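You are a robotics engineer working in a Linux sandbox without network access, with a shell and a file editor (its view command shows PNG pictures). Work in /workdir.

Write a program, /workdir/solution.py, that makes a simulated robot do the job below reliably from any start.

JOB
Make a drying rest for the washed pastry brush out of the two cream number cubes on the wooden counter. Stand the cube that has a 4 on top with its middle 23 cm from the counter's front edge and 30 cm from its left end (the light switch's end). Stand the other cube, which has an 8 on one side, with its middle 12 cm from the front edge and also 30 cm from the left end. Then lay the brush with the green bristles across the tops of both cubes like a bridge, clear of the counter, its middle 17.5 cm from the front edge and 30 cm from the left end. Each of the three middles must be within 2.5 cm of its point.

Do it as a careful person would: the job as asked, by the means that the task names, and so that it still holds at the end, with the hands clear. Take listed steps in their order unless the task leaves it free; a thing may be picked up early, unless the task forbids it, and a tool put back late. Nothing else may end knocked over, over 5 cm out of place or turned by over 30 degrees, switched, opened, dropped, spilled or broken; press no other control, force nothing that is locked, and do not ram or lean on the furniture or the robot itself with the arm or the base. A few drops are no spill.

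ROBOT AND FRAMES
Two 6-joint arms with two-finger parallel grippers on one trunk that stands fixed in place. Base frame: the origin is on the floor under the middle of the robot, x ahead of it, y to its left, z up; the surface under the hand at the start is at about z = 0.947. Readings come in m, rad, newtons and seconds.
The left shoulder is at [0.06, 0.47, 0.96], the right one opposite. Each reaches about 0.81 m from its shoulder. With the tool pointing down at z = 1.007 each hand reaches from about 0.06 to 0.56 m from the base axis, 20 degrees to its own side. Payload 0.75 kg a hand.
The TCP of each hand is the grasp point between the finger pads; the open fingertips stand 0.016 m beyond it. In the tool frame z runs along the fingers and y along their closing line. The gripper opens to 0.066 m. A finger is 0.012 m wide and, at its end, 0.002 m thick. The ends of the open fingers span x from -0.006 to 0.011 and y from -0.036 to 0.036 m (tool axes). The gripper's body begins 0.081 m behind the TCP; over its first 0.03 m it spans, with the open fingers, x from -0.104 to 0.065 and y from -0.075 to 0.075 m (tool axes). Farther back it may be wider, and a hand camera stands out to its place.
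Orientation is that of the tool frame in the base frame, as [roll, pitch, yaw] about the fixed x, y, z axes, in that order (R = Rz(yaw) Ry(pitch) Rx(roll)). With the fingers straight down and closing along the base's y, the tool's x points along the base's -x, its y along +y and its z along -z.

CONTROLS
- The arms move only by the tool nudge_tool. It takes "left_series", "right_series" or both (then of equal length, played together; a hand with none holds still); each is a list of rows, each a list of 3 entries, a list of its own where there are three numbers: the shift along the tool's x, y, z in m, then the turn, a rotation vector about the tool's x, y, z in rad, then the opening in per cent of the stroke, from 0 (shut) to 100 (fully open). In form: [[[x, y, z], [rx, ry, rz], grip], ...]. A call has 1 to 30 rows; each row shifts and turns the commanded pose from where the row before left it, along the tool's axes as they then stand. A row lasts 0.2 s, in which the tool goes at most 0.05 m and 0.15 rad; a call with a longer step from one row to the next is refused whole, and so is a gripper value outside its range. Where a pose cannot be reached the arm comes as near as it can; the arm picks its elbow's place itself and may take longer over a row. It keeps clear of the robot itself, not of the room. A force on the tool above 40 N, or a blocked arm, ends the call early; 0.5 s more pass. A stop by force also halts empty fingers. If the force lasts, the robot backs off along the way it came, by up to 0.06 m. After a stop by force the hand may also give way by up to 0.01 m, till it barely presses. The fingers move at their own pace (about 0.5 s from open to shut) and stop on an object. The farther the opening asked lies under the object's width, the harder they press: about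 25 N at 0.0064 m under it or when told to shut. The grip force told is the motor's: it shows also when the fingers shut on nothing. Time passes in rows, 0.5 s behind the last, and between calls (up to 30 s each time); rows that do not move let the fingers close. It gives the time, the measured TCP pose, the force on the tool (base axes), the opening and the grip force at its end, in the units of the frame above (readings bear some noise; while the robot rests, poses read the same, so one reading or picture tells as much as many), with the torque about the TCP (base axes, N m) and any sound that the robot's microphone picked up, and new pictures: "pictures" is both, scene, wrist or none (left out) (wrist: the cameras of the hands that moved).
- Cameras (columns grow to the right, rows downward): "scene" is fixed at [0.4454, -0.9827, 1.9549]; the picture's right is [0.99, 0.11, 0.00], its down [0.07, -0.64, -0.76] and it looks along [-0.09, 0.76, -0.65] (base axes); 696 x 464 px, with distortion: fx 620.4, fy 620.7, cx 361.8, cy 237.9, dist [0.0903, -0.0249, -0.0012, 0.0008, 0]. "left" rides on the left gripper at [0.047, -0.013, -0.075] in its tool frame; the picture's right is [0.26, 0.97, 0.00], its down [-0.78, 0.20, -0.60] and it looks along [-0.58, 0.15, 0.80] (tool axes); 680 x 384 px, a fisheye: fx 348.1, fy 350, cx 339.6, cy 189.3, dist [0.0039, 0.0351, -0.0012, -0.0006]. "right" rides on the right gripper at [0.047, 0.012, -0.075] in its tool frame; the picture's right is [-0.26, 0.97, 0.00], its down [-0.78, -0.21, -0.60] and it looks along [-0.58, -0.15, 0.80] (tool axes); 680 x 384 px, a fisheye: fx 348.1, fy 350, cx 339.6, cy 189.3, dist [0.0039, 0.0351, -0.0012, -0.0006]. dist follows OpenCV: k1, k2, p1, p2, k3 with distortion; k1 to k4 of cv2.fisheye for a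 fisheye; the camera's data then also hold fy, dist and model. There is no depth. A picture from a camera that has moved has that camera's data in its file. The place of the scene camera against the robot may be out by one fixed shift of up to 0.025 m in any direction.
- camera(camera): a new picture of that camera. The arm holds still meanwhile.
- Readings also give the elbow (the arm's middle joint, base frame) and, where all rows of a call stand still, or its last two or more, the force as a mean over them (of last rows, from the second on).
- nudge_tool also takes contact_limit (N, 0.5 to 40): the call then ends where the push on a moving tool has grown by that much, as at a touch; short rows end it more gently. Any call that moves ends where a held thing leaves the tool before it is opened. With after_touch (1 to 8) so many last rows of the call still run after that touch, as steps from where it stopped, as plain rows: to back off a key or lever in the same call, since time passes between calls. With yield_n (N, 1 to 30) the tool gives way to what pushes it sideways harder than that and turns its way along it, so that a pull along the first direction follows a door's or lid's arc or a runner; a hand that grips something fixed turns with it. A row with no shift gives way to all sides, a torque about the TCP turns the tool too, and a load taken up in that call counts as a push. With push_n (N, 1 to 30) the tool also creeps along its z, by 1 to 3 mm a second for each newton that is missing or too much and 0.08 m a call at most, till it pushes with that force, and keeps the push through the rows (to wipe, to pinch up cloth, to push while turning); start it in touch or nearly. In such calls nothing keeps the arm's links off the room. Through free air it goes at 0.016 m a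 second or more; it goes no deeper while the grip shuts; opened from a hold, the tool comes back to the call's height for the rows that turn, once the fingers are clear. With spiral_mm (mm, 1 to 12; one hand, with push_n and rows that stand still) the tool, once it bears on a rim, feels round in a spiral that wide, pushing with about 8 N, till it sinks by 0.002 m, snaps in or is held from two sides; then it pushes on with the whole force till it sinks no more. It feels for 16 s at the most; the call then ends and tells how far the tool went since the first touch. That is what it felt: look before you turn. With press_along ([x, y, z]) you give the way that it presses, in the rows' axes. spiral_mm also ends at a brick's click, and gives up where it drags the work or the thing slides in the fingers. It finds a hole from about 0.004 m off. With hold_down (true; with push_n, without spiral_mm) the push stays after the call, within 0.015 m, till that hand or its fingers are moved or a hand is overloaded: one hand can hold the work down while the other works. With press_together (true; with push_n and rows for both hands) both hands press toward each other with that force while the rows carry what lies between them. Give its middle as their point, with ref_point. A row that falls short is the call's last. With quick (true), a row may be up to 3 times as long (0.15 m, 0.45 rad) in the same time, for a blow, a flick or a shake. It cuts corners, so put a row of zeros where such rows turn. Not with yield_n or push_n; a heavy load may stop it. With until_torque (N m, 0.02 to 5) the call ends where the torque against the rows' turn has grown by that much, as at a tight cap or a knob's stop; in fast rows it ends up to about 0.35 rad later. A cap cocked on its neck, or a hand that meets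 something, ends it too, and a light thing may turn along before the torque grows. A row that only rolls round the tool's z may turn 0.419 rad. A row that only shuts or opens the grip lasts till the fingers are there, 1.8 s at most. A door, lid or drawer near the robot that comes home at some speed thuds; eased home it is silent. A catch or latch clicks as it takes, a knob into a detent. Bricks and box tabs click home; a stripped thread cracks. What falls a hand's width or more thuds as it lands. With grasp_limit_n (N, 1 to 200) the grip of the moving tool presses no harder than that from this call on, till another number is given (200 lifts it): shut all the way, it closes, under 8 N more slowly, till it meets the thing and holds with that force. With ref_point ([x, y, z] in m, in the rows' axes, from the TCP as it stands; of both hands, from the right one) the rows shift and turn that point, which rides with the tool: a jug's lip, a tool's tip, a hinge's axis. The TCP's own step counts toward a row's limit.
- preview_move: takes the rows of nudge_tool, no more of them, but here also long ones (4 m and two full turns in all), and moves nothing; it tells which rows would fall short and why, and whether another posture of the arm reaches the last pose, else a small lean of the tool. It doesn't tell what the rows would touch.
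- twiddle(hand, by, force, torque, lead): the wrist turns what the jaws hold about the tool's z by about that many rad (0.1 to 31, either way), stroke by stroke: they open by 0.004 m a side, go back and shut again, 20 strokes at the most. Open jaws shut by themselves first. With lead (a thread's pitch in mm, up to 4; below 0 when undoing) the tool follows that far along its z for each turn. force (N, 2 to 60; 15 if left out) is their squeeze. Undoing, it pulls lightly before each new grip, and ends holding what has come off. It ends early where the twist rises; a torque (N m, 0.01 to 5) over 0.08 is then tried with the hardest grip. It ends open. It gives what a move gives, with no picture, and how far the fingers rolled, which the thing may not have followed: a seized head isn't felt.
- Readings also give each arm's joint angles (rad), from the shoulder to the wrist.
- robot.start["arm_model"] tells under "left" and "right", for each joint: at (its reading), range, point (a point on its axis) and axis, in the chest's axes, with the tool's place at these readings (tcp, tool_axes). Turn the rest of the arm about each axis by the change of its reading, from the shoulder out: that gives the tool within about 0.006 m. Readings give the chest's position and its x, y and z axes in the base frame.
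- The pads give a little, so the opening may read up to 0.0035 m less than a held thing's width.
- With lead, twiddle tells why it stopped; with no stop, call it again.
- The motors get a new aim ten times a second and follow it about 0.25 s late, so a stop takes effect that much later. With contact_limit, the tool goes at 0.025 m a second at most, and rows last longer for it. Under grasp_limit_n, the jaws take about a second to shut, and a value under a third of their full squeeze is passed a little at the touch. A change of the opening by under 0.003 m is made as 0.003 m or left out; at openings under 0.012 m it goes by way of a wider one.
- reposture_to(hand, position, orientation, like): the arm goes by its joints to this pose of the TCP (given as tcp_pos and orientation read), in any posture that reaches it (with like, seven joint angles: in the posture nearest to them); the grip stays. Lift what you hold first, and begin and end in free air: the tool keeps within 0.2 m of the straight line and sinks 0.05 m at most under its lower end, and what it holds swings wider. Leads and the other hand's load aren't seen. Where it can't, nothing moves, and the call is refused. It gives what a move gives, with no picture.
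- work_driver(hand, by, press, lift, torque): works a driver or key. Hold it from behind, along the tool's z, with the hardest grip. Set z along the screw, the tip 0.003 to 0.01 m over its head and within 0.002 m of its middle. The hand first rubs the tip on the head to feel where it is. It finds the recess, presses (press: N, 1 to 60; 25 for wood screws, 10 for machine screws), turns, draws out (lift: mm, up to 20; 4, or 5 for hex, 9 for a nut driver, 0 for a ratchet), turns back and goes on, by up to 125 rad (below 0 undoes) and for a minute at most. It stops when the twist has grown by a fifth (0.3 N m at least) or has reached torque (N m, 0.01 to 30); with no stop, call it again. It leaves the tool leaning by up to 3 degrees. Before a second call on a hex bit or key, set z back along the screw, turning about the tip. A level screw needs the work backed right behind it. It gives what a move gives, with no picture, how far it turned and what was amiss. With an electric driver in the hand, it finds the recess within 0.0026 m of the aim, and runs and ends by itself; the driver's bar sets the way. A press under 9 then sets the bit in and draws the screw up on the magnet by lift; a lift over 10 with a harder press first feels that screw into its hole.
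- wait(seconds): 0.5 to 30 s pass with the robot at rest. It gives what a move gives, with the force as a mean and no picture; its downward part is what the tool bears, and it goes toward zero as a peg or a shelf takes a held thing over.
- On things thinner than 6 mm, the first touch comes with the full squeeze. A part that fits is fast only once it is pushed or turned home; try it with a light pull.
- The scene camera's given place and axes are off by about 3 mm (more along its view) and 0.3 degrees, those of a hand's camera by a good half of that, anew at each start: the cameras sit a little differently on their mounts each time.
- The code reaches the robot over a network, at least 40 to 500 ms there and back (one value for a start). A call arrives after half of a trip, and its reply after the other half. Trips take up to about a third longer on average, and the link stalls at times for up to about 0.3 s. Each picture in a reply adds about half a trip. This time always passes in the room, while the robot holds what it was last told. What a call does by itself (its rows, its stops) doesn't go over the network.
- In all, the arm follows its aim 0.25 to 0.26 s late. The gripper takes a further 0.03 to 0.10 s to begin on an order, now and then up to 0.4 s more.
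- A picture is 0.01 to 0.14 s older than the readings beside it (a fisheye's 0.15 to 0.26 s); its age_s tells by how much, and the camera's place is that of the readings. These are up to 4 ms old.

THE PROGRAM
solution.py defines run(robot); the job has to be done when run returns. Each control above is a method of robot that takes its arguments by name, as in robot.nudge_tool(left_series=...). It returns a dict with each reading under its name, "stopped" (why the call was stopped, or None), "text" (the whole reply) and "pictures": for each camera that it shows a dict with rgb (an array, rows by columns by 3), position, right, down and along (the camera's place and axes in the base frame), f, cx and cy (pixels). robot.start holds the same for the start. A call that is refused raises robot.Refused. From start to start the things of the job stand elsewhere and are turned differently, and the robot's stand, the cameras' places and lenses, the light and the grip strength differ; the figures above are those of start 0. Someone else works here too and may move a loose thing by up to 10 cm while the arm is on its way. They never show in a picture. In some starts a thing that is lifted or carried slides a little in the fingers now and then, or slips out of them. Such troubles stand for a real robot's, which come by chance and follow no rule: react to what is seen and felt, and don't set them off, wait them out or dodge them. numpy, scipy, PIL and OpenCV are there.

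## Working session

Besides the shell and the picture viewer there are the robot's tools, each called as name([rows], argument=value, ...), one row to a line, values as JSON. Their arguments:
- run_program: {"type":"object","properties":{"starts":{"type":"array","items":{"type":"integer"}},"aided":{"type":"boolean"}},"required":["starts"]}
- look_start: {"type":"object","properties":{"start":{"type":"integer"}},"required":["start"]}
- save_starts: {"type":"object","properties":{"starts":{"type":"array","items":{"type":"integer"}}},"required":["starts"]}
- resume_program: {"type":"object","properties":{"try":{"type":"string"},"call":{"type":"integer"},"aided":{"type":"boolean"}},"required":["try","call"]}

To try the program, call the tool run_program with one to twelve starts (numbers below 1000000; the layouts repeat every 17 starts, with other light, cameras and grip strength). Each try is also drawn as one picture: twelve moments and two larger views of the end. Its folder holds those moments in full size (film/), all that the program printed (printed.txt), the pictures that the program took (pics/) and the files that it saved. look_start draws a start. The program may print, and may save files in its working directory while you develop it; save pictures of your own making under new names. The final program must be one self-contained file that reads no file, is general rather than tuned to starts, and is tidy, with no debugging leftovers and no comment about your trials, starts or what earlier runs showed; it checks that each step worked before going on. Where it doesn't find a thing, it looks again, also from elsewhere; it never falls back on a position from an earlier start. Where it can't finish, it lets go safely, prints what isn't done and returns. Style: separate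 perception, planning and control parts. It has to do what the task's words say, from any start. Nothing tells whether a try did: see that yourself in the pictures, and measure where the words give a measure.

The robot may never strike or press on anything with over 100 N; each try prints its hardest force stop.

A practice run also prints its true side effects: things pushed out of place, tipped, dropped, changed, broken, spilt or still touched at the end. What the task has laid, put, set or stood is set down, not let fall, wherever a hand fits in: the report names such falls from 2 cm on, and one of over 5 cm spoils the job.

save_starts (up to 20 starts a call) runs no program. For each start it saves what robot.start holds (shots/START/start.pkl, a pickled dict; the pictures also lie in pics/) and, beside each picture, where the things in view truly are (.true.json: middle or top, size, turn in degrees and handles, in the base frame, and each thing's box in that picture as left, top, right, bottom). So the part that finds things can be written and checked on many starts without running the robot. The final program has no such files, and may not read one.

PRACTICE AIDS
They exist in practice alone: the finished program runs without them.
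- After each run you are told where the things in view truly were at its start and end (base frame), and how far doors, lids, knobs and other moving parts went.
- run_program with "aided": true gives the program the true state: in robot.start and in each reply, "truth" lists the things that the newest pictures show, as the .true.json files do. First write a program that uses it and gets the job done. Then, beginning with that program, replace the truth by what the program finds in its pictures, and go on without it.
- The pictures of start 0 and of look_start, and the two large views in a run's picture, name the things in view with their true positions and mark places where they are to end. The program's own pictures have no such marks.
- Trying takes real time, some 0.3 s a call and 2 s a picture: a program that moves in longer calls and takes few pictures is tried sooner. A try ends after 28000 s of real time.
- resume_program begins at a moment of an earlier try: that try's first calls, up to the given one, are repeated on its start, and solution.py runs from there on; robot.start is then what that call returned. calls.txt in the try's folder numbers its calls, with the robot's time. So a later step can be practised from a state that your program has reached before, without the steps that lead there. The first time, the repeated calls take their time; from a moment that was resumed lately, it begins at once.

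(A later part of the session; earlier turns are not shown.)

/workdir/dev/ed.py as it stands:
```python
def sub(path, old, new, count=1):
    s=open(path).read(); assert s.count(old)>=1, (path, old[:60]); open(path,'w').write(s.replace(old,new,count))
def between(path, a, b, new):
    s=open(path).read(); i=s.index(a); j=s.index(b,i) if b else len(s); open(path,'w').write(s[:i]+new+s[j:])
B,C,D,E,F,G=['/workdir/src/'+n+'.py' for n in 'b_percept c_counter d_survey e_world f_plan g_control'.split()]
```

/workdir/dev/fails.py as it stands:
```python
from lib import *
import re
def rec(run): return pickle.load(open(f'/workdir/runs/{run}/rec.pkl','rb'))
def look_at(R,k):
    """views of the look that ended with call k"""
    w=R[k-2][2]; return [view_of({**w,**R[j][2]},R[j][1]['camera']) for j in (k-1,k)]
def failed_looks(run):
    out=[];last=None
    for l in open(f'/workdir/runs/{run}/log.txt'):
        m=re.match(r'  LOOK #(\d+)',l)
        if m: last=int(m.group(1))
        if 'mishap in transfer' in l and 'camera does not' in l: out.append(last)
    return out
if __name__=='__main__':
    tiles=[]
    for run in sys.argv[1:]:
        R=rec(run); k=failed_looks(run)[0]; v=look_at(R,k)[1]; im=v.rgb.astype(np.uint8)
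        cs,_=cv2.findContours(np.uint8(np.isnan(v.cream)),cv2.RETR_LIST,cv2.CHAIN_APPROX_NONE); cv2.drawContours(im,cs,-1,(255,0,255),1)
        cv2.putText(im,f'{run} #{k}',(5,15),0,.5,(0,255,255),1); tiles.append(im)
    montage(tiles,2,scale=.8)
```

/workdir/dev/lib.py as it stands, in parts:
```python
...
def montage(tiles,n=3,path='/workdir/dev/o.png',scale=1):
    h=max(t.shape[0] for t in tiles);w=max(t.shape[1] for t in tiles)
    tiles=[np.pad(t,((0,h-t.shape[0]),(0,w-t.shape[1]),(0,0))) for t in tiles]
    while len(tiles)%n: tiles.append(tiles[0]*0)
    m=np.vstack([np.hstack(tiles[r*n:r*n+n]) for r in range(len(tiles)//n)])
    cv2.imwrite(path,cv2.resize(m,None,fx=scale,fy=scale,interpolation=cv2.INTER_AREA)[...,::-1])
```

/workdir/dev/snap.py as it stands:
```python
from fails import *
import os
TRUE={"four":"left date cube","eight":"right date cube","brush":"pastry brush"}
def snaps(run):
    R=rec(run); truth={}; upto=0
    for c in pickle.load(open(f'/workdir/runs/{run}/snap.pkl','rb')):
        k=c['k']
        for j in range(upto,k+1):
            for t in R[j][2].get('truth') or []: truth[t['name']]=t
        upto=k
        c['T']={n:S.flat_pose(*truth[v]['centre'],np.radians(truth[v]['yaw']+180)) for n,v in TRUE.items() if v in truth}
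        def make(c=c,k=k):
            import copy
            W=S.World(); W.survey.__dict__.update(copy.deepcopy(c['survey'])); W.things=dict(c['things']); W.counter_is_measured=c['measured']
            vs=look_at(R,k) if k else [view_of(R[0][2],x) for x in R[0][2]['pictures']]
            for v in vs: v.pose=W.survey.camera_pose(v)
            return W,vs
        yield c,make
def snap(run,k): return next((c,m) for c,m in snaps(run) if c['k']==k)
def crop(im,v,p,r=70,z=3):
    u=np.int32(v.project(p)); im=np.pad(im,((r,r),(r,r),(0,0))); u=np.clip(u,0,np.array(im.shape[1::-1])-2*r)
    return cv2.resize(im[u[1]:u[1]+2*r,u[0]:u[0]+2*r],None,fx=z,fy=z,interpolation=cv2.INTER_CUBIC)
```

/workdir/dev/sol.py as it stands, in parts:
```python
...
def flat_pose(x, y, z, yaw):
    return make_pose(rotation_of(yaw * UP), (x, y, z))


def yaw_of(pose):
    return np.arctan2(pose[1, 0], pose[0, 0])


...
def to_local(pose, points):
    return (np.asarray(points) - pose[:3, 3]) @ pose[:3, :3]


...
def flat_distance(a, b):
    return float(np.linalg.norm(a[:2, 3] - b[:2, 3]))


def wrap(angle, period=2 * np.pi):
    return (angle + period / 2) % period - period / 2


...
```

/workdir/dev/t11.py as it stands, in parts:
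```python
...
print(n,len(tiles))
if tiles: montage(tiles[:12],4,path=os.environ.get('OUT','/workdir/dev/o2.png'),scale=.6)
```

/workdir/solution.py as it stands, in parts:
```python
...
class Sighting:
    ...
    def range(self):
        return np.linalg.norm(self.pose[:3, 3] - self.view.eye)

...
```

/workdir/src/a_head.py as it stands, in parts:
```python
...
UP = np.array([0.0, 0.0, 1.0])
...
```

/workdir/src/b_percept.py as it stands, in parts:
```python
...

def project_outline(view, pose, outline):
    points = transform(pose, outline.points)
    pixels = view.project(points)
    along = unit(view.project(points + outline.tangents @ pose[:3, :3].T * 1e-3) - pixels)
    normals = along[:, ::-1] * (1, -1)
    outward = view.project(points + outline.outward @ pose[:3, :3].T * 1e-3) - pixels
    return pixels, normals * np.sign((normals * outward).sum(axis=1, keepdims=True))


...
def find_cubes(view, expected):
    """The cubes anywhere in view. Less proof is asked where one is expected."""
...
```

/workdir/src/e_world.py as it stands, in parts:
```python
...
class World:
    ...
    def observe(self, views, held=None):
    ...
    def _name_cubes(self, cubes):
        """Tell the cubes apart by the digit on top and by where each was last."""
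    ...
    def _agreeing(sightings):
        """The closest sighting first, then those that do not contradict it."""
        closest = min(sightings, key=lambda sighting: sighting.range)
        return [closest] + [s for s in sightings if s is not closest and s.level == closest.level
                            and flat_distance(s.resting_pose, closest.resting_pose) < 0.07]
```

run_program(starts=[39,40,41,42,45,49,50,51,55,63,65,72], aided=true)

```text
start 39: the program ran to its end; ended at 148 s after 139 calls; force stops 0; side effects: none; picture: runs/010_start39/film.png
truly, at the start (base frame, m): left date cube middle [0.501, 0.401, 0.972], turned 19.0 degrees; right date cube middle [0.485, 0.026, 0.972], turned -84.0 degrees; pastry brush middle [0.4, 0.13, 0.953], turned 180.0 degrees
truly, at the end (base frame, m): left date cube middle [0.481, 0.274, 0.972], turned -1.0 degrees; right date cube middle [0.368, 0.277, 0.972], turned -2.0 degrees; pastry brush middle [0.421, 0.279, 1.003], turned 179.0 degrees
truly, parts that move: kitty tin lid turns from 0 (shut) to 80 (open) degrees: -0 at the start, -0 to -0 on the way, -0 at the end

start 40: the program ran to its end; ended at 270 s after 206 calls; force stops 0; side effects: none; picture: runs/010_start40/film.png
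truly, at the start (base frame, m): left date cube middle [0.593, 0.34, 0.972], turned 159.0 degrees; right date cube middle [0.526, -0.142, 0.972], turned -13.0 degrees; pastry brush middle [0.457, 0.085, 0.953], turned 180.0 degrees
truly, at the end (base frame, m): left date cube middle [0.537, 0.24, 0.972], turned -178.0 degrees; right date cube middle [0.426, 0.233, 0.972], turned 4.0 degrees; pastry brush middle [0.477, 0.239, 1.003], turned -176.0 degrees
truly, parts that move: kitty tin lid turns from 0 (shut) to 80 (open) degrees: -0 at the start, -0 to -0 on the way, -0 at the end

start 41: the program ran to its end; ended at 221 s after 191 calls; force stops 0; side effects: none; picture: runs/010_start41/film.png
truly, at the start (base frame, m): left date cube middle [0.517, 0.433, 0.972], turned 45.0 degrees; fridge counter top [0.52, -0.25, 0.947], turned -180.0 degrees; right date cube middle [0.461, -0.076, 0.972], turned 53.0 degrees; pastry brush middle [0.367, 0.158, 0.953], turned 180.0 degrees
truly, at the end (base frame, m): left date cube middle [0.483, 0.275, 0.972], turned 90.0 degrees; fridge counter top [0.52, -0.25, 0.947], turned -180.0 degrees; right date cube middle [0.366, 0.282, 0.972], turned 90.0 degrees; pastry brush middle [0.419, 0.286, 1.003], turned 178.0 degrees
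truly, parts that move: kitty tin lid turns from 0 (shut) to 80 (open) degrees: -0 at the start, -0 to -0 on the way, -0 at the end

start 42: the program ran to its end; ended at 238 s after 183 calls; force stops 0; side effects: none; picture: runs/010_start42/film.png
truly, at the start (base frame, m): left date cube middle [0.53, 0.437, 0.972], turned -180.0 degrees; fridge counter top [0.52, -0.2, 0.947], turned -180.0 degrees; right date cube middle [0.496, -0.092, 0.972], turned 104.0 degrees; pastry brush middle [0.48, 0.118, 0.953], turned 180.0 degrees
truly, at the end (base frame, m): left date cube middle [0.474, 0.324, 0.972], turned 179.0 degrees; fridge counter top [0.52, -0.2, 0.947], turned -180.0 degrees; right date cube middle [0.365, 0.327, 0.972], turned 178.0 degrees; pastry brush middle [0.419, 0.331, 1.003], turned 178.0 degrees
truly, parts that move: kitty tin lid turns from 0 (shut) to 80 (open) degrees: -0 at the start, -0 to -0 on the way, -0 at the end

start 45: the program ran to its end; ended at 207 s after 172 calls; force stops 0; side effects: none; picture: runs/010_start45/film.png
truly, at the start (base frame, m): left date cube middle [0.521, 0.364, 0.972], turned 87.0 degrees; fridge counter top [0.52, -0.3, 0.947], turned -180.0 degrees; right date cube middle [0.495, -0.142, 0.972], turned 8.0 degrees; pastry brush middle [0.471, 0.131, 0.953], turned 180.0 degrees
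truly, at the end (base frame, m): left date cube middle [0.483, 0.236, 0.972], turned 91.0 degrees; fridge counter top [0.52, -0.3, 0.947], turned -180.0 degrees; right date cube middle [0.37, 0.241, 0.972], turned 90.0 degrees; pastry brush middle [0.418, 0.24, 1.003], turned 176.0 degrees
truly, parts that move: kitty tin lid turns from 0 (shut) to 80 (open) degrees: -0 at the start, -0 to -0 on the way, -0 at the end

start 49: the program ran to its end; ended at 198 s after 177 calls; force stops 0; side effects: none; picture: runs/010_start49/film.png
truly, at the start (base frame, m): left date cube middle [0.454, 0.35, 0.972], turned -126.0 degrees; fridge counter top [0.52, -0.3, 0.947], turned -180.0 degrees; right date cube middle [0.412, -0.164, 0.972], turned -24.0 degrees; pastry brush middle [0.395, 0.095, 0.953], turned 180.0 degrees
truly, at the end (base frame, m): left date cube middle [0.482, 0.227, 0.972], turned -90.0 degrees; fridge counter top [0.52, -0.3, 0.947], turned -180.0 degrees; right date cube middle [0.367, 0.232, 0.972], turned -1.0 degrees; pastry brush middle [0.42, 0.231, 1.003], turned 174.0 degrees
truly, parts that move: kitty tin lid turns from 0 (shut) to 80 (open) degrees: -0 at the start, -0 to -0 on the way, -0 at the end

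start 50: the program ran to its end; ended at 196 s after 135 calls; force stops 0; side effects: none; picture: runs/010_start50/film.png
truly, at the start (base frame, m): left date cube middle [0.484, 0.411, 0.972], turned -171.0 degrees; right date cube middle [0.441, 0.044, 0.972], turned 110.0 degrees; pastry brush middle [0.388, 0.178, 0.953], turned 180.0 degrees
truly, at the end (base frame, m): left date cube middle [0.485, 0.284, 0.972], turned -180.0 degrees; right date cube middle [0.369, 0.289, 0.972], turned -180.0 degrees; pastry brush middle [0.423, 0.288, 1.003], turned 178.0 degrees
truly, parts that move: kitty tin lid turns from 0 (shut) to 80 (open) degrees: -0 at the start, -0 to -0 on the way, -0 at the end

start 51: the program ran to its end; ended at 243 s after 186 calls; force stops 0; side effects: none; picture: runs/010_start51/film.png
truly, at the start (base frame, m): left date cube middle [0.499, 0.268, 0.972], turned -129.0 degrees; right date cube middle [0.483, -0.214, 0.972], turned 141.0 degrees; pastry brush middle [0.417, -0.102, 0.953], turned 180.0 degrees
truly, at the end (base frame, m): left date cube middle [0.482, 0.132, 0.972], turned -90.0 degrees; fridge counter top [0.52, -0.4, 0.947], turned -180.0 degrees; right date cube middle [0.372, 0.136, 0.972], turned 151.0 degrees; pastry brush middle [0.424, 0.137, 1.003], turned 178.0 degrees
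truly, parts that move: kitty tin lid turns from 0 (shut) to 80 (open) degrees: -0 at the start, -0 to -0 on the way, -0 at the end; left freezer door turns from 0 (shut) to 102 (open) degrees: 0 at the start, 0 to 0 on the way, 0 at the end

start 55: the program ran to its end; ended at 339 s after 270 calls; force stops 0; side effects: none; picture: runs/010_start55/film.png
truly, at the start (base frame, m): left date cube middle [0.627, 0.328, 0.972], turned -144.0 degrees; fridge counter top [0.57, -0.35, 0.947], turned -180.0 degrees; right date cube middle [0.575, 0.009, 0.972], turned -115.0 degrees; pastry brush middle [0.519, 0.117, 0.953], turned 180.0 degrees
truly, at the end (base frame, m): left date cube middle [0.529, 0.176, 0.972], turned -91.0 degrees; fridge counter top [0.57, -0.35, 0.947], turned -180.0 degrees; right date cube middle [0.422, 0.185, 0.972], turned -93.0 degrees; pastry brush middle [0.472, 0.184, 1.003], turned 176.0 degrees
truly, parts that move: kitty tin lid turns from 0 (shut) to 80 (open) degrees: -0 at the start, -0 to -0 on the way, -0 at the end; left freezer door turns from 0 (shut) to 102 (open) degrees: 0 at the start, 0 to 0 on the way, 0 at the end

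start 63: the program ran to its end; ended at 161 s after 151 calls; force stops 0; side effects: none; picture: runs/010_start63/film.png
truly, at the start (base frame, m): left date cube middle [0.292, 0.825, 0.972], turned 140.0 degrees; fridge counter top [0.792, 0.368, 0.947], turned -135.0 degrees; right date cube middle [0.6, 0.462, 0.972], turned -111.0 degrees; pastry brush middle [0.455, 0.474, 0.953], turned -135.0 degrees
truly, at the end (base frame, m): left date cube middle [0.39, 0.715, 0.972], turned 135.0 degrees; fridge counter top [0.792, 0.368, 0.947], turned -135.0 degrees; right date cube middle [0.31, 0.638, 0.972], turned -46.0 degrees; pastry brush middle [0.347, 0.676, 1.003], turned -136.0 degrees
truly, parts that move: left freezer door turns from 0 (shut) to 102 (open) degrees: 0 at the start, 0 to 0 on the way, 0 at the end; kitty tin lid turns from 0 (shut) to 80 (open) degrees: -0 at the start, -0 to -0 on the way, -0 at the end; middle freezer door turns from 0 (shut) to 102 (open) degrees: 0 at the start, 0 to 0 on the way, 0 at the end

start 65: the program ran to its end; ended at 188 s after 165 calls; force stops 0; side effects: none; picture: runs/010_start65/film.png
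truly, at the start (base frame, m): left date cube middle [0.538, 0.346, 0.972], turned 154.0 degrees; right date cube middle [0.497, -0.034, 0.972], turned -48.0 degrees; pastry brush middle [0.402, 0.15, 0.953], turned 180.0 degrees
truly, at the end (base frame, m): left date cube middle [0.532, 0.228, 0.972], turned 180.0 degrees; right date cube middle [0.419, 0.233, 0.972], turned -1.0 degrees; pastry brush middle [0.475, 0.233, 1.003], turned 178.0 degrees
truly, parts that move: left freezer door turns from 0 (shut) to 102 (open) degrees: 0 at the start, 0 to 0 on the way, 0 at the end; kitty tin lid turns from 0 (shut) to 80 (open) degrees: -0 at the start, -0 to -0 on the way, -0 at the end
Looking again: the brush left the fingers.

start 72: the program ran to its end; ended at 429 s after 322 calls; force stops 0; side effects: none; picture: runs/010_start72/film.png
truly, at the start (base frame, m): left date cube middle [0.627, 0.328, 0.972], turned -144.0 degrees; fridge counter top [0.57, -0.35, 0.947], turned -180.0 degrees; right date cube middle [0.575, 0.009, 0.972], turned -115.0 degrees; pastry brush middle [0.519, 0.117, 0.953], turned 180.0 degrees
truly, at the end (base frame, m): left date cube middle [0.53, 0.179, 0.972], turned -92.0 degrees; fridge counter top [0.57, -0.35, 0.947], turned -180.0 degrees; right date cube middle [0.423, 0.184, 0.972], turned -88.0 degrees; pastry brush middle [0.475, 0.173, 1.003], turned 174.0 degrees
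truly, parts that move: kitty tin lid turns from 0 (shut) to 80 (open) degrees: -0 at the start, -0 to -0 on the way, -0 at the end; left freezer door turns from 0 (shut) to 102 (open) degrees: 0 at the start, 0 to 0 on the way, 0 at the end
Looking again: the brush left the fingers.
Looking again: the brush left the fingers.
```

```bash
cd /workdir; for r in runs/010_*; do echo $(basename $r) $(grep -E "^TRANSFER|^TAKE|^WITHDRAW|^FINAL" $r/log.txt | awk '{ if ($1=="TRANSFER") printf " | %s%s %s%s", substr($2,1,1), substr($3,1,1), $4, ($6=="goal=True"?"":"~"); else printf " %s", substr($1,1,1)}'); done; grep -B7 -A8 "mishap in carry " runs/010_start65/log.txt | cut -c1-230; echo;  grep -B6 -A8 "mishap in carry " runs/010_start72/log.txt | cut -c1-230
```

```text
010_start39 | fl t14 T | el t34 T | bl t11 T F
010_start40 | fl t26 T | er t26~ T | el t34 T | bl t23 | bl t11 T F
010_start41 | fl t14 T | er t26~ T | el t26 T | bl t11 | bl t11 T F
010_start42 | fl t14 T | er t26~ T | el t26 T | bl t23 T F
010_start45 | fl t14 T | er t26~ T | el t26 T | bl t11 T F
010_start49 | fl t14 T | er t26~ T | el t26 T | bl t11 T F
010_start50 | fl t0 T | el t26 T | bl t11 T F
010_start51 | fl t26 T | er t43 T | br t34~ T | bl t23 T F
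010_start55 | bl t23~ T | fl t34 T | fl t26 T | el t53 T | el t14 T | bl t11 T F
010_start63 | fl t0 T | el t14 T | bl t0 | bl t11 T F
010_start65 | fl t14 T | el t43 T | bl t23 T W | bl t11 T F
010_start72 | bl t23~ | fl t34 T | el t53 T | el t14 | fl t26 T | el t14 | el t14 | el t14 T | bl t43 T W | bl t43 T W | bl t43 T F
    #103 t124 l n1 d4 read [402.5 153.  963.6] h1 t21 F[-3.9, 2.1, 7.8] w51.4 
  LOOK #106 f:s (230,305) e[1 2 0] b:ls (103,383) e[ 5  2 -1] e:l (118,300) e[3 3 0] | corner 302 534 0.2 []
TAKE 
    #107 t127 l n1 d0 read [402.7 152.4 963.8] h0 t21 F[-1.3, 1.2, 5.5] w18.1 
CARRY 
    #108 t129 l n6 d70 read [ 403.   153.6 1011.7] h1 t20 F[-1.0, 0.4, -9.5] w18.1 
    #109 t131 l n5 d22 read [ 403.   154.  1032.1] h1 t21 F[0.5, 0.9, 0.0] w0.0 stopped in row 4 (left hand): the held thing left the tool; the commanded pose is now the 
!! mishap in carry the brush left the fingers
!! mishap in transfer the brush left the fingers
WITHDRAW 
    #110 t132 l n1 d0 read [ 403.1  154.1 1032.1] h1 t21 F[0.9, 1.3, 0.2] w66.0 
    #111 t135 l n10 d145 read [ 294.4  152.2 1116.5] h1 t21 F[1.7, 1.0, -9.0] w66.0 
  LOOK #114 f:ls (230,305) e[2 2 0] e:ls (117,302) e[1 1 0] b:ls (117,389) e[ 3  1 -1] | corner 302 534 0.2 []
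TRANSFER brush left t11 h8>-2 goal=True end [0.478 0.233 1.002]
    #115 t138 l n3 d72 read [ 327.   137.2 1070.4] h8 t11 F[-8.3, 13.0, -7.3] w52.0 
  LOOK #118 e:ls (117,301) e[1 1 0] f:ls (230,305) e[2 2 0] b:ls (117,389) e[ 3  1 -1] | corner 302 534 0.3 []

    #225 t303 l n1 d5 read [564.1  87.1 955.4] h4 t39 F[-14.7, 13.0, 2.8] w52.3 
  LOOK #228 b:s (265,404) e[ 4  7 -1] | corner 308 492 -0.5 []
TAKE 
    #229 t307 l n1 d0 read [565.6  88.2 955.9] h4 t39 F[-11.9, 13.0, 1.1] w18.7 
CARRY 
    #230 t310 l n6 d63 read [ 561.5   85.7 1008.5] h3 t37 F[0.2, 0.9, 0.3] w0.0 stopped in row 6 (left hand): the held thing left the tool; the commanded pose is now the 
!! mishap in carry the brush left the fingers
!! mishap in transfer the brush left the fingers
WITHDRAW 
    #231 t311 l n1 d0 read [ 561.6   85.6 1008.5] h3 t37 F[4.8, -4.8, 2.6] w65.8 
    #232 t314 l n13 d191 read [ 397.8   87.2 1091.6] h3 t28 F[9.8, -14.7, 1.9] w65.8 
  LOOK #235 e:ls (123,301) e[5 7 0] f:ls (230,303) e[6 8 0] b:ls (268,410) e[ 7  7 -1] | corner 308 492 -0.5 []
TRANSFER brush left t43 h-1>-2 goal=True end [0.481 0.189 1.002]
    #236 t319 l n2 d37 read [ 395.5   84.6 1056.3] h2 t28 F[13.7, -21.8, 6.7] w52.0 
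  LOOK #239 f:ls (231,302) e[7 9 0] e:ls (122,300) e[5 8 0] b:ls (268,409) e[ 7  8 -1] | corner 308 492 -0.4 []
--
    #256 t344 l n1 d4 read [566.1  85.4 956.1] h4 t38 F[-11.4, 11.7, 2.5] w52.0 
  LOOK #259 b:s (268,409) e[ 8  8 -1] | corner 308 492 -0.4 []
TAKE 
    #260 t349 l n1 d0 read [567.4  87.3 955.9] h4 t38 F[-3.9, 2.7, 5.3] w18.2 
CARRY 
    #261 t351 l n5 d57 read [ 564.8   81.8 1002.8] h3 t37 F[2.3, -3.1, 1.1] w0.0 stopped in row 5 (left hand): the held thing left the tool; the commanded pose is now the 
!! mishap in carry the brush left the fingers
!! mishap in transfer the brush left the fingers
WITHDRAW 
    #262 t353 l n1 d0 read [564.9  81.5 999.9] h2 t37 F[13.7, -13.8, 6.9] w65.8 
    #263 t356 l n13 d189 read [ 403.8   85.7 1084. ] h2 t28 F[7.6, -10.0, -0.9] w65.8 
  LOOK #266 e:ls (123,302) e[6 7 0] f:ls (231,304) e[7 7 0] b:ls (269,413) e[ 8  6 -1] | corner 308 492 -0.4 []
TRANSFER brush left t43 h-2>-2 goal=True end [0.482 0.189 1.002]
    #267 t361 l n2 d30 read [ 397.8   85.2 1056.6] h1 t28 F[13.0, -21.6, 7.4] w52.0 
  LOOK #270 e:ls (122,300) e[6 8 0] f:ls (230,303) e[7 9 0] b:ls (270,412) e[ 8  7 -1] | corner 309 492 -0.4 []
```

```bash
cd /workdir && grep -E "^    #(21[7-9]|22[0-5]|25[0-6]|27[6-9]|28[0-9]|29[0-9]) " runs/010_start72/log.txt | cut -c1-100; grep -E "^    #(9[6-9]|10[0-3]) " runs/010_start65/log.txt | cut -c1-100; python - <<'E'
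import sys; sys.path.insert(0,'/workdir/dev')
from snap import *
tiles=[]
for run,k in (('010_start72',228),('010_start72',259),('010_start65',106)):
    tiles.append(snap(run,k)[1]()[1][1].rgb.astype(np.uint8))
ks=[c['k'] for c,m in snaps('010_start72') if c['held']=='brush']; print(ks)
tiles.append(snap('010_start72',ks[-1])[1]()[1][1].rgb.astype(np.uint8))
montage(tiles,2)
R=rec('010_start72')
for k in (229,230,260,261): print(k,R[k][2]['text'][:420].replace('\n',' ; '))
E
```

```text
    #217 t295 l n1 d3 read [564.7  87.3 970.8] h4 t39 F[0.9, -1.8, 6.4] w51.7 
    #218 t296 l n1 d3 read [564.8  87.  967.2] h4 t39 F[5.1, -4.8, 7.1] w51.7 
    #219 t297 l n1 d3 read [564.8  87.1 965.6] h4 t39 F[3.8, -4.9, 7.7] w51.7 
    #220 t298 l n1 d3 read [564.6  87.4 961.8] h4 t39 F[3.1, -1.2, 5.7] w51.7 
    #221 t299 l n1 d3 read [564.3  87.4 959.3] h4 t39 F[4.7, -5.4, 7.2] w51.7 
    #222 t300 l n1 d3 read [564.3  87.5 957.2] h4 t39 F[4.4, -4.8, 6.5] w51.7 
    #223 t301 l n1 d3 read [564.3  87.2 955.8] h4 t39 F[5.7, -7.5, 10.7] w52.0 
    #224 t302 l n1 d3 read [564.4  87.1 955.5] h4 t40 F[6.1, -9.8, 16.0] w52.5 
    #225 t303 l n1 d5 read [564.1  87.1 955.4] h4 t39 F[-14.7, 13.0, 2.8] w52.3 
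    #250 t338 l n1 d3 read [565.7  86.1 966.8] h4 t37 F[1.4, -1.6, 5.7] w52.0 
    #251 t339 l n1 d3 read [566.   85.6 964.1] h4 t37 F[3.9, -4.4, 6.9] w52.0 
    #252 t340 l n1 d3 read [565.9  85.8 960.3] h4 t37 F[5.6, -6.5, 6.8] w52.0 
    #253 t341 l n1 d3 read [565.9  85.3 957.8] h4 t37 F[4.8, -4.7, 7.2] w52.0 
    #254 t342 l n1 d3 read [565.9  85.6 956.2] h4 t38 F[8.1, -10.3, 11.1] w52.0 
    #255 t343 l n1 d3 read [566.2  85.4 956.2] h4 t38 F[5.0, -7.3, 12.4] w52.3 
    #256 t344 l n1 d4 read [566.1  85.4 956.1] h4 t38 F[-11.4, 11.7, 2.5] w52.0 
    #276 t375 l n15 d74 read [565.4  79.1 971.1] h2 t37 F[-22.0, 20.7, -4.8] w52.0 
    #277 t376 l n1 d3 read [566.6  78.9 971.1] h2 t38 F[-7.8, 6.6, 1.1] w52.0 
    #278 t377 l n1 d3 read [567.6  78.6 971.3] h2 t38 F[0.0, -1.7, 5.3] w52.0 
    #279 t378 l n1 d3 read [568.4  77.6 968.3] h2 t38 F[1.9, -2.9, 7.1] w52.0 
    #280 t379 l n1 d3 read [569.1  77.5 966.1] h2 t38 F[4.1, -5.1, 7.4] w52.0 
    #281 t380 l n1 d3 read [568.8  78.  963.2] h2 t38 F[5.6, -5.8, 7.3] w52.0 
    #282 t381 l n1 d3 read [568.2  78.5 959.4] h2 t38 F[5.8, -5.9, 7.0] w52.0 
    #283 t382 l n1 d3 read [569.1  78.3 957. ] h2 t38 F[3.7, -4.8, 7.3] w52.0 
    #284 t383 l n1 d3 read [569.1  78.2 956. ] h2 t38 F[8.1, -12.4, 13.1] w52.3 
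    #285 t384 l n1 d3 read [569.2  78.1 955.8] h2 t38 F[9.0, -15.0, 15.8] w52.5 
    #286 t385 l n1 d5 read [569.1  78.1 955.8] h2 t38 F[-5.1, 2.1, 7.9] w52.5 
    #290 t390 l n1 d0 read [570.3  80.1 956.1] h2 t38 F[5.3, -6.4, 10.1] w17.9 
    #291 t391 l n5 d51 read [567.   77.9 992.4] h1 t37 F[-16.3, 15.2, -7.0] w17.9 
    #292 t393 l n3 d15 read [ 568.7   78.1 1003.3] h1 t37 F[-4.1, 3.4, -1.6] w17.9 
    #293 t396 l n10 d158 read [ 479.9  187.7 1032.4] h2 t38 F[15.5, -15.0, 3.7] w17.9 
    #294 t396 l n1 d5 read [ 477.3  189.2 1035.6] h2 t38 F[14.7, -14.6, 3.5] w17.9 
    #298 t401 l n3 d15 read [ 476.   189.4 1026.6] h2 t39 F[11.2, -11.5, 4.3] w17.9 
    #299 t402 l n1 d3 read [ 476.2  189.6 1024.8] h2 t39 F[10.1, -9.9, 4.0] w17.9 
    #96 t118 l n11 d52 read [400.4 155.9 972.4] h1 t21 F[-10.8, 10.5, -1.8] w52.0 
    #97 t119 l n1 d3 read [401.2 154.6 972.5] h1 t21 F[-4.7, 5.0, 1.9] w52.0 
    #98 t120 l n1 d3 read [402.4 153.4 970.5] h1 t21 F[-4.1, 1.8, 2.9] w52.0 
    #99 t120 l n1 d3 read [403.  152.9 969.7] h1 t21 F[1.6, -3.6, 6.6] w52.0 
    #100 t121 l n1 d3 read [402.5 153.2 965.8] h1 t21 F[2.1, -2.2, 7.4] w52.0 
    #101 t122 l n1 d3 read [402.3 153.2 963.7] h1 t21 F[2.1, -4.3, 10.1] w51.8 
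    #102 t123 l n1 d3 read [402.5 153.  963.5] h0 t21 F[2.2, -5.2, 16.0] w51.4 
    #103 t124 l n1 d4 read [402.5 153.  963.6] h1 t21 F[-3.9, 2.1, 7.8] w51.4 
[297]
229 clock: 307.2 ; left_tcp_pos: [0.5656, 0.0882, 0.9559] ; left_orientation: [-3.043, 0.682, -3.013] ; left_contact_force: [-11.9, 13.0, 1.1] ; left_mean force: [-3.79, 3.44, 5.62] ; left_torque: [-0.12, -0.34, -0.19] ; left_grip_width: 0.0187 ; left_gripper_force: 31.3 ; left_joint angles: [0.785, 0.698, 0.0, 1.012, -0.559, 0.972, 1.089] ; left_elbow: [0.229, 0.3009, 1.1517] ; right_tcp_pos: [0.3002, -0.4705, 1.1581] ; right_orientation: [-
230 clock: 309.5 ; left_tcp_pos: [0.5615, 0.0857, 1.0085] ; left_orientation: [-3.061, 0.646, -3.037] ; left_contact_force: [0.2, 0.9, 0.3] ; left_torque: [0.16, 0.1, 0.11] ; left_grip_width: 0.0 ; left_gripper_force: 24.6 ; left_joint angles: [0.785, 0.702, 0.0, 0.813, -0.469, 1.166, 0.949] ; left_elbow: [0.229, 0.3009, 1.1511] ; right_tcp_pos: [0.3002, -0.4705, 1.1581] ; right_orientation: [-3.142, -0.01, -3.14] ; right_contact_force: [-0.1
260 clock: 349.1 ; left_tcp_pos: [0.5674, 0.0873, 0.9559] ; left_orientation: [-3.053, 0.655, -3.016] ; left_contact_force: [-3.9, 2.7, 5.3] ; left_mean force: [-4.59, 3.46, 5.12] ; left_torque: [0.04, -0.17, -0.08] ; left_grip_width: 0.0182 ; left_gripper_force: 33.0 ; left_joint angles: [0.78, 0.721, 0.0, 0.956, -0.518, 1.016, 1.051] ; left_elbow: [0.2331, 0.299, 1.1462] ; right_tcp_pos: [0.3002, -0.4705, 1.1581] ; right_orientation: [-3.14
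261 clock: 351.2 ; left_tcp_pos: [0.5648, 0.0818, 1.0028] ; left_orientation: [-3.056, 0.641, -3.046] ; left_contact_force: [2.3, -3.1, 1.1] ; left_torque: [0.24, 0.1, 0.16] ; left_grip_width: 0.0 ; left_gripper_force: 22.3 ; left_joint angles: [0.782, 0.724, 0.0, 0.791, -0.456, 1.161, 0.934] ; left_elbow: [0.233, 0.299, 1.145] ; right_tcp_pos: [0.3002, -0.4705, 1.1581] ; right_orientation: [-3.142, -0.01, -3.14] ; right_contact_force: [0.2, 
```

View /workdir/dev/o.png

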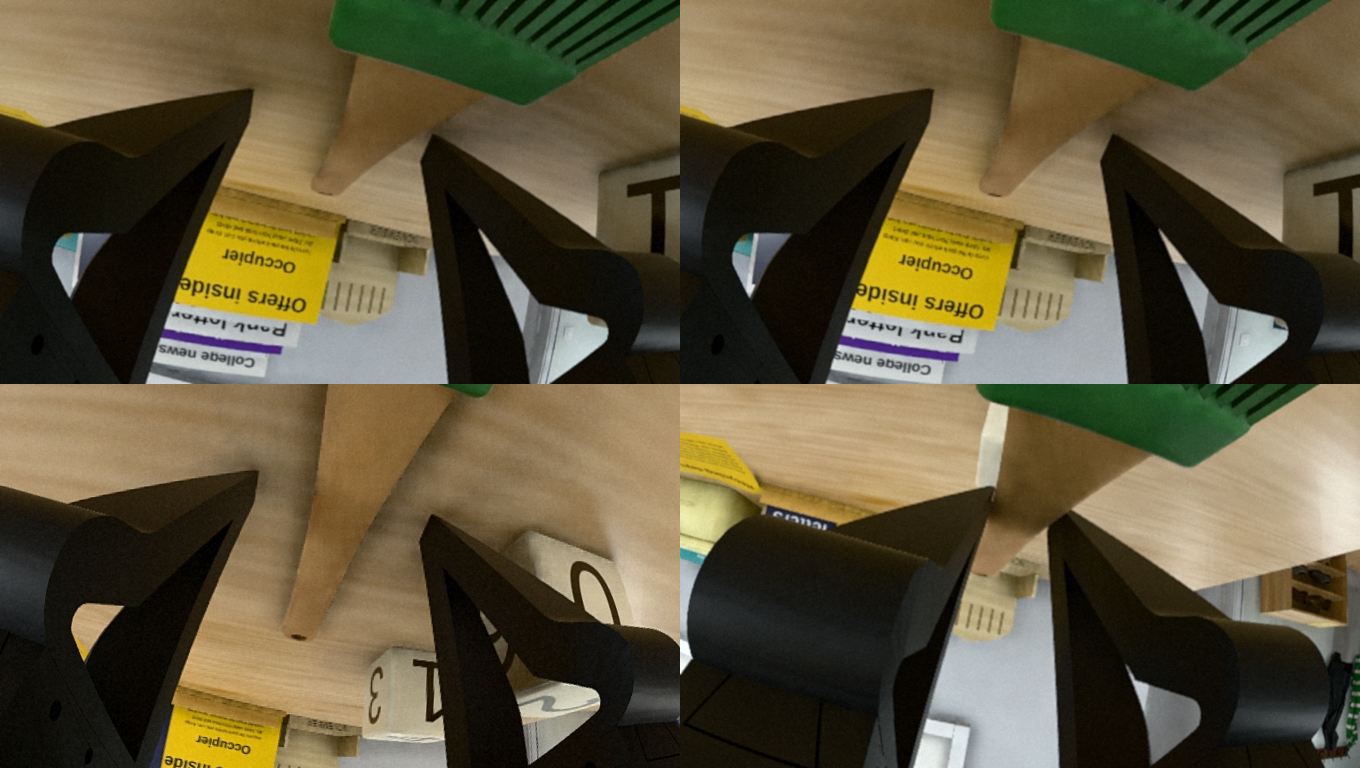

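```bash
cd /workdir && grep -E "LOOK|^TRANSFER|^TAKE|^SET" runs/010_start72/log.txt | sed -n 5,46p | cut -c1-110 | sed 's/| corner.*//'; echo; grep -E "LOOK|^TRANSFER|^TAKE|^SET" runs/010_start55/log.txt | sed -n 13,44p | cut -c1-110 | sed 's/| corner.*//'
```

```text
TRANSFER brush left t23 h-1>-0 goal=False end [0.437 0.303 0.952]
  LOOK #16 e:s (275,471) e[-1  4  0] f:s (328,152) e[1 4 0] b:ls (221,363) e[ 1  5 -1] 
  LOOK #21 e:s (274,470) e[-3  7  0] f:s (325,151) e[-1  6  0] b:ls (266,401) e[-2  6 -1] 
TRANSFER four left t34 h-55>-0 goal=True end [0.529 0.186 0.972]
  LOOK #27 e:s (275,472) e[0 6 0] f:ls (327,153) e[3 6 0] b:s (267,404) e[ 2  5 -1] 
  LOOK #31 e:s (274,471) e[0 9 0] f:ls (327,152) e[3 9 0] b:s (266,402) e[ 2  7 -1] 
  LOOK #36 e:s (273,471) e[ 0 10  0] f:ls (327,151) e[ 3 11  0] b:s (266,402) e[ 2  8 -1] 
TAKE 
  LOOK #43 e:s (273,472) e[0 9 0] b:s (265,403) e[ 1  7 -1] 
SET_DOWN 
  LOOK #62 e:ls (274,468) e[ 0 11  0] f:ls (226,312) e[0 9 0] b:s (266,401) e[ 2  9 -1] 
TRANSFER eight left t53 h-28>-0 goal=True end [0.423 0.19  0.972]
  LOOK #67 f:ls (228,313) e[2 8 0] e:ls (274,470) e[2 9 0] b:ls (266,401) e[ 3  9 -1] 
  LOOK #72 e:ls (275,470) e[ 4 10  0] f:ls (229,311) e[ 5 10  0] b:ls (267,400) e[ 6 10 -1] 
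  LOOK #80 e:s (273,474) e[2 8 0] b:s (266,405) e[ 4  6 -1] 
TAKE 
  LOOK #87 f:s (227,314) e[3 8 0] b:s (266,403) e[ 5  8 -1] 
SET_DOWN 
  LOOK #107 f:ls (227,310) e[ 4 12  0] e:ls (114,314) e[ 3 11  0] b:s (266,401) e[ 5 10 -1] 
TRANSFER eight left t14 h-59>-0 goal=True end [0.426 0.191 0.972]
  LOOK #112 e:ls (115,318) e[3 6 0] f:ls (228,317) e[4 5 0] b:ls (266,405) e[ 6  5 -1] 
TRANSFER four left t26 h-3>-0 goal=True end [0.536 0.19  0.972]
  LOOK #116 e:s (114,316) e[3 9 0] f:ls (227,315) e[3 7 0] b:ls (266,403) e[ 5  7 -1] 
  LOOK #121 f:ls (227,314) e[3 8 0] e:s (115,316) e[4 9 0] b:s (266,403) e[ 5  7 -1] 
  LOOK #125 e:s (114,315) e[ 3 10  0] f:ls (228,314) e[4 8 0] b:s (266,403) e[ 5  8 -1] 
TAKE 
  LOOK #134 e:s (115,316) e[4 9 0] b:s (266,403) e[ 6  7 -1] 
SET_DOWN 
  LOOK #153 e:s (114,316) e[3 9 0] f:ls (228,303) e[4 8 0] b:s (266,404) e[ 5  7 -1] 
TRANSFER eight left t14 h-0>-0 goal=True end [0.426 0.191 0.972]
  LOOK #157 f:ls (230,303) e[6 8 0] e:ls (115,318) e[4 7 0] b:ls (267,405) e[ 6  6 -1] 
TRANSFER eight left t14 h-28>-0 goal=True end [0.426 0.191 0.972]
  LOOK #161 e:ls (114,318) e[2 7 0] f:ls (229,304) e[4 7 0] b:ls (267,405) e[ 5  5 -1] 
TRANSFER eight left t14 h-8>-0 goal=True end [0.426 0.191 0.972]
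  LOOK #165 f:ls (230,304) e[5 7 0] e:ls (114,319) e[2 5 0] b:ls (267,405) e[ 5  5 -1] 
  LOOK #170 f:ls (232,303) e[7 7 0] e:ls (114,319) e[2 6 0] b:ls (268,405) e[ 6  6 -1] 
  LOOK #175 f:ls (230,303) e[6 8 0] b:ls (268,404) e[ 6  6 -1] e:l (114,318) e[2 6 0] 
TAKE 
  LOOK #183 f:s (229,303) e[5 7 0] b:s (267,404) e[ 5  6 -1] 
SET_DOWN 
  LOOK #200 f:ls (229,304) e[4 7 0] e:ls (120,301) e[2 7 0] b:s (266,405) e[ 4  5 -1] 
TRANSFER brush left t43 h0>-2 goal=True end [0.48  0.189 1.002]

TRANSFER four left t34 h-54>0 goal=True end [0.528 0.183 0.972]
  LOOK #66 e:s (275,473) e[4 8 0] f:ls (327,154) e[4 7 0] b:s (137,189) e[ 7  7 -1] 
  LOOK #70 e:s (275,473) e[5 9 0] f:ls (327,155) e[6 8 0] b:s (137,189) e[ 9  9 -1] 
  LOOK #75 e:s (275,472) e[ 5 10  0] f:ls (328,154) e[7 9 0] 
TAKE 
  LOOK #81 e:ls (274,469) e[ 6 11  0] b:s (136,187) e[ 9 10 -1] 
SET_DOWN 
  LOOK #98 e:ls (274,470) e[ 6 12  0] f:ls (224,316) e[ 7 10  0] b:s (135,188) e[ 9 10 -1] 
TRANSFER four left t26 h-2>-0 goal=True end [0.537 0.191 0.972]
  LOOK #103 f:ls (224,319) e[7 9 0] e:ls (273,473) e[ 5 10  0] b:ls (133,190) e[ 7  9 -1] 
  LOOK #107 e:ls (274,472) e[ 6 10  0] f:ls (224,318) e[7 9 0] b:ls (135,190) e[ 9 10 -1] 
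  LOOK #111 e:s (273,473) e[ 5 10  0] f:ls (226,319) e[9 9 0] b:s (135,190) e[ 9 10 -1] 
TAKE 
  LOOK #118 e:s (274,473) e[ 6 10  0] b:s (135,190) e[ 9  9 -1] 
SET_DOWN 
  LOOK #137 e:ls (274,474) e[6 9 0] f:ls (229,306) e[8 9 0] b:ls (133,190) e[ 7  9 -1] 
TRANSFER eight left t53 h-28>-0 goal=True end [0.428 0.193 0.972]
  LOOK #141 e:ls (274,473) e[ 7 10  0] f:ls (230,307) e[8 8 0] b:s (136,190) e[10  9 -1] 
  LOOK #146 e:ls (275,472) e[ 8 11  0] f:s (230,306) e[9 9 0] b:s (136,190) e[11 10 -1] 
  LOOK #151 f:s (231,306) e[12 10  0] e:ls (278,470) e[13 13  0] b:s (138,190) e[13 10 -1] 
TAKE 
  LOOK #161 f:s (229,306) e[10 10  0] b:ls (135,189) e[11 10 -1] 
SET_DOWN 
  LOOK #178 f:ls (228,305) e[ 9 11  0] e:ls (112,312) e[ 8 10  0] b:ls (133,189) e[10 11 -1] 
TRANSFER eight left t14 h-2>-0 goal=True end [0.43  0.194 0.972]
  LOOK #182 f:ls (228,308) e[9 9 0] e:ls (112,317) e[8 6 0] b:ls (135,191) e[11 10 -1] 
  LOOK #187 f:ls (228,311) e[9 6 0] e:ls (113,315) e[8 8 0] b:ls (134,191) e[10 10 -1] 
  LOOK #193 e:ls (112,314) e[8 8 0] f:ls (230,308) e[11  9  0] b:s (135,191) e[11 10 -1] 
TAKE 
  LOOK #202 f:s (229,306) e[ 9 10  0] b:ls (135,190) e[11 11 -1] 
SET_DOWN 
  LOOK #219 f:ls (228,308) e[9 9 0] e:ls (120,299) e[ 7 11  0] b:ls (134,191) e[10 10 -1] 
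```

```bash
cd /workdir && cat > dev/t15.py <<'E'
from snap import *
for k in (107,112,157,161):
    c,m=snap('010_start72',k); W,vs=m()
    print(k,[round(np.degrees(S.yaw_of(s.pose))) for v in vs for n,s in W._name_cubes(S.find_cubes(v,W.cubes)).items() if n=='eight'],end=' ')
    W.observe(vs); print('fused',np.degrees(S.yaw_of(W.things['eight'])).round(),'true',np.degrees(S.yaw_of(c['T']['eight'])).round())
E
python dev/t15.py; python - <<'E'
import sys; sys.path.insert(0,'dev')
from ed import *
sub(B,'''

def project_outline(''','''
    def turned_like(self, other):
        """The same sighting, with a cube's quarter turns counted as in the other."""
        quarters = np.round((yaw_of(other.pose) - yaw_of(self.pose)) / (np.pi / 2))
        turn = flat_pose(0, 0, 0, quarters * np.pi / 2 if self.kind == "cube" else 0.0)
        edges = replace(self.edges, points=to_local(turn, self.edges.points))
        return replace(self, pose=self.pose @ turn, edges=edges)


def project_outline(''')
between(E,'        return [closest] + [s for','\n\n# ====' if '\n\n# ====' in open(E).read().split('return [closest]')[1] else None,'''        others = [s.turned_like(closest) for s in sightings if s is not closest]
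        return [closest] + [s for s in others if s.level == closest.level
                            and flat_distance(s.resting_pose, closest.resting_pose) < 0.07
                            and abs(wrap(yaw_of(s.pose) - yaw_of(closest.pose))) < 0.35]


''')
E
python dev/t15.py; tail -14 src/e_world.py
```

```text
107 [-5, 83] fused 31.0 true 85.0
112 [-2, -5] fused -4.0 true 85.0
157 [-3, 83] fused 62.0 true 85.0
161 [-4, 86] fused 82.0 true 85.0
107 [-5, 83] fused 84.0 true 85.0
112 [-2, -5] fused -4.0 true 85.0
157 [-3, 83] fused 84.0 true 85.0
161 [-4, 86] fused 86.0 true 85.0
            return False
        depth, left, _ = to_local(self.counter, place)
        return not self.counter_is_measured or (-0.01 < depth < FREE_DEPTH + 0.03 and left < 0.01)

    @staticmethod
    def _agreeing(sightings):
        """The closest sighting first, then those that do not contradict it."""
        closest = min(sightings, key=lambda sighting: sighting.range)
        others = [s.turned_like(closest) for s in sightings if s is not closest]
        return [closest] + [s for s in others if s.level == closest.level
                            and flat_distance(s.resting_pose, closest.resting_pose) < 0.07
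                            and abs(wrap(yaw_of(s.pose) - yaw_of(closest.pose))) < 0.35]
```

```bash
cd /workdir && grep -nE "^ *(22[89]|230)\b" runs/010_start72/calls.txt | cut -c1-160; cat src/a_head.py > solution.py && cat >> solution.py <<'E'
def run(robot):
    r = robot.start
    for i in range(7):
        R = Rotation.from_euler("xyz", r["left_orientation"]).as_matrix()
        r = robot.nudge_tool(left_series=[[(R.T @ UP * 0.005).tolist(), [0, 0, 0], 0]] * 2, pictures="wrist")
        b = [t for t in r["truth"] if "brush" in t["name"]]
        print(r["left_tcp_pos"], r["left_grip_width"], r["stopped"], [(t["centre"], t["yaw"], t.get("tilt")) for t in b])
E
```

```text
228:228 304.7 s camera
229:229 307.2 s nudge_tool
230:230 309.5 s nudge_tool
```

resume_program(try="010_start72", call=229, aided=true)

```text
start 72: the program ran to its end; ended at 317 s after 7 calls; force stops 0; side effects: none; picture: runs/011_start72/film.png
truly, at the start (base frame, m): left date cube middle [0.627, 0.328, 0.972], turned -144.0 degrees; fridge counter top [0.57, -0.35, 0.947], turned -180.0 degrees; right date cube middle [0.575, 0.009, 0.972], turned -115.0 degrees; pastry brush middle [0.519, 0.117, 0.953], turned 180.0 degrees
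truly, at the end (base frame, m): left date cube middle [0.53, 0.179, 0.972], turned -92.0 degrees; fridge counter top [0.57, -0.35, 0.947], turned -180.0 degrees; right date cube middle [0.423, 0.183, 0.972], turned -88.0 degrees; pastry brush middle [0.564, 0.076, 0.953], turned 178.0 degrees; letter middle [0.81, -0.006, 1.011], turned -104.0 degrees; letter middle [0.824, -0.03, 1.024], turned -104.0 degrees; letter middle [0.846, -0.019, 1.044], turned -104.0 degrees; letter middle [0.86, -0.037, 1.05], turned -104.0 degrees; leaflet middle [0.702, -0.232, 0.948], its own corners [[0.65, -0.115, 0.947], [0.61, -0.321, 0.947], [0.755, -0.349, 0.947], [0.794, -0.143, 0.956]], 100% lying open; letter rack middle [0.865, -0.028, 1.047], turned -104.0 degrees; letter middle [0.883, -0.024, 1.07], turned -104.0 degrees; block calendar middle [0.9, 0.177, 1.013], turned -110.0 degrees; letter middle [0.896, -0.048, 1.083], turned -104.0 degrees; letter middle [0.917, -0.037, 1.092], turned -104.0 degrees; letter middle [0.93, -0.055, 1.117], turned -104.0 degrees
truly, parts that move: kitty tin lid turns from 0 (shut) to 80 (open) degrees: -0 at the start, -0 to -0 on the way, -0 at the end
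[0.5636, 0.0886, 0.9576] 0.0187 None [([0.564, 0.072, 0.954], 179.0, 1)]
[0.5636, 0.0883, 0.9645] 0.0177 None [([0.565, 0.073, 0.955], 179.0, 1)]
[0.5632, 0.0888, 0.9682] 0.0185 None [([0.564, 0.074, 0.958], 180.0, 4)]
[0.5632, 0.0896, 0.9695] 0.0 stopped in row 1 (left hand): the held thing left the tool; the commanded pose is now the measured one [([0.564, 0.076, 0.953], 178.0, 0)]
[0.5621, 0.0903, 0.9715] 0.0 None [([0.564, 0.076, 0.953], 178.0, 0)]
[0.5624, 0.0904, 0.9795] 0.0 None [([0.564, 0.076, 0.953], 178.0, 0)]
[0.562, 0.0908, 0.9889] 0.0 None [([0.564, 0.076, 0.953], 178.0, 0)]
```

```bash
cd /workdir && cat src/a_head.py > solution.py && cat >> solution.py <<'E'
def run(robot):
    r = robot.nudge_tool(left_series=[[[0, 0, 0], [0, 0, 0], 0]], pictures="wrist")
    for i in range(7):
        b = [t for t in r["truth"] if "brush" in t["name"]]
        print(r["left_tcp_pos"], r["left_contact_force"], r["left_grip_width"], r["stopped"], [(t["centre"], t["yaw"], t.get("tilt")) for t in b])
        R = Rotation.from_euler("xyz", r["left_orientation"]).as_matrix()
        r = robot.nudge_tool(left_series=[[(R.T @ UP * 0.007).tolist(), [0, 0, 0], 0]] * 2, pictures="wrist")
E
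```

```text
(no output)
```

resume_program(try="010_start72", call=224, aided=true)

```text
start 72: the program ran to its end; ended at 314 s after 8 calls; force stops 0; side effects: none; picture: runs/012_start72/film.png
truly, at the start (base frame, m): left date cube middle [0.627, 0.328, 0.972], turned -144.0 degrees; fridge counter top [0.57, -0.35, 0.947], turned -180.0 degrees; right date cube middle [0.575, 0.009, 0.972], turned -115.0 degrees; pastry brush middle [0.519, 0.117, 0.953], turned 180.0 degrees
truly, at the end (base frame, m): left date cube middle [0.53, 0.179, 0.972], turned -92.0 degrees; fridge counter top [0.57, -0.35, 0.947], turned -180.0 degrees; right date cube middle [0.423, 0.183, 0.972], turned -88.0 degrees; pastry brush middle [0.564, 0.072, 0.953], turned 180.0 degrees; letter middle [0.81, -0.006, 1.011], turned -104.0 degrees; letter middle [0.824, -0.03, 1.024], turned -104.0 degrees; letter middle [0.846, -0.019, 1.044], turned -104.0 degrees; letter middle [0.86, -0.037, 1.05], turned -104.0 degrees; letter middle [0.883, -0.024, 1.07], turned -104.0 degrees; letter rack middle [0.865, -0.028, 1.047], turned -104.0 degrees; leaflet middle [0.702, -0.232, 0.948], its own corners [[0.65, -0.115, 0.947], [0.61, -0.321, 0.947], [0.755, -0.349, 0.947], [0.794, -0.143, 0.956]], 100% lying open; letter middle [0.896, -0.048, 1.083], turned -104.0 degrees; block calendar middle [0.9, 0.177, 1.013], turned -110.0 degrees; letter middle [0.917, -0.037, 1.092], turned -104.0 degrees; letter middle [0.93, -0.055, 1.117], turned -104.0 degrees
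truly, parts that move: kitty tin lid turns from 0 (shut) to 80 (open) degrees: -0 at the start, -0 to -0 on the way, -0 at the end
[0.5668, 0.0902, 0.9554] [0.1, 0.1, 11.8] 0.0185 None [([0.566, 0.073, 0.953], 179.0, 0)]
[0.5636, 0.0889, 0.9568] [-18.9, 20.9, -3.3] 0.0185 None [([0.563, 0.073, 0.954], 180.0, 1)]
[0.5641, 0.0878, 0.9701] [2.9, -2.6, 1.0] 0.0 stopped in row 2 (left hand): the held thing left the tool; the commanded pose is now the measured one [([0.564, 0.072, 0.953], 180.0, 0)]
[0.5631, 0.0886, 0.9762] [-11.6, 11.7, -7.7] 0.0 None [([0.564, 0.072, 0.953], 180.0, 0)]
[0.5626, 0.0889, 0.9879] [-9.6, 10.0, -8.3] 0.0 None [([0.564, 0.072, 0.953], 180.0, 0)]
[0.5627, 0.0892, 1.0002] [-8.4, 9.3, -9.0] 0.0 None [([0.564, 0.072, 0.953], 180.0, 0)]
[0.5622, 0.0893, 1.0147] [-9.8, 9.0, -9.6] 0.0 None [([0.564, 0.072, 0.953], 180.0, 0)]
```

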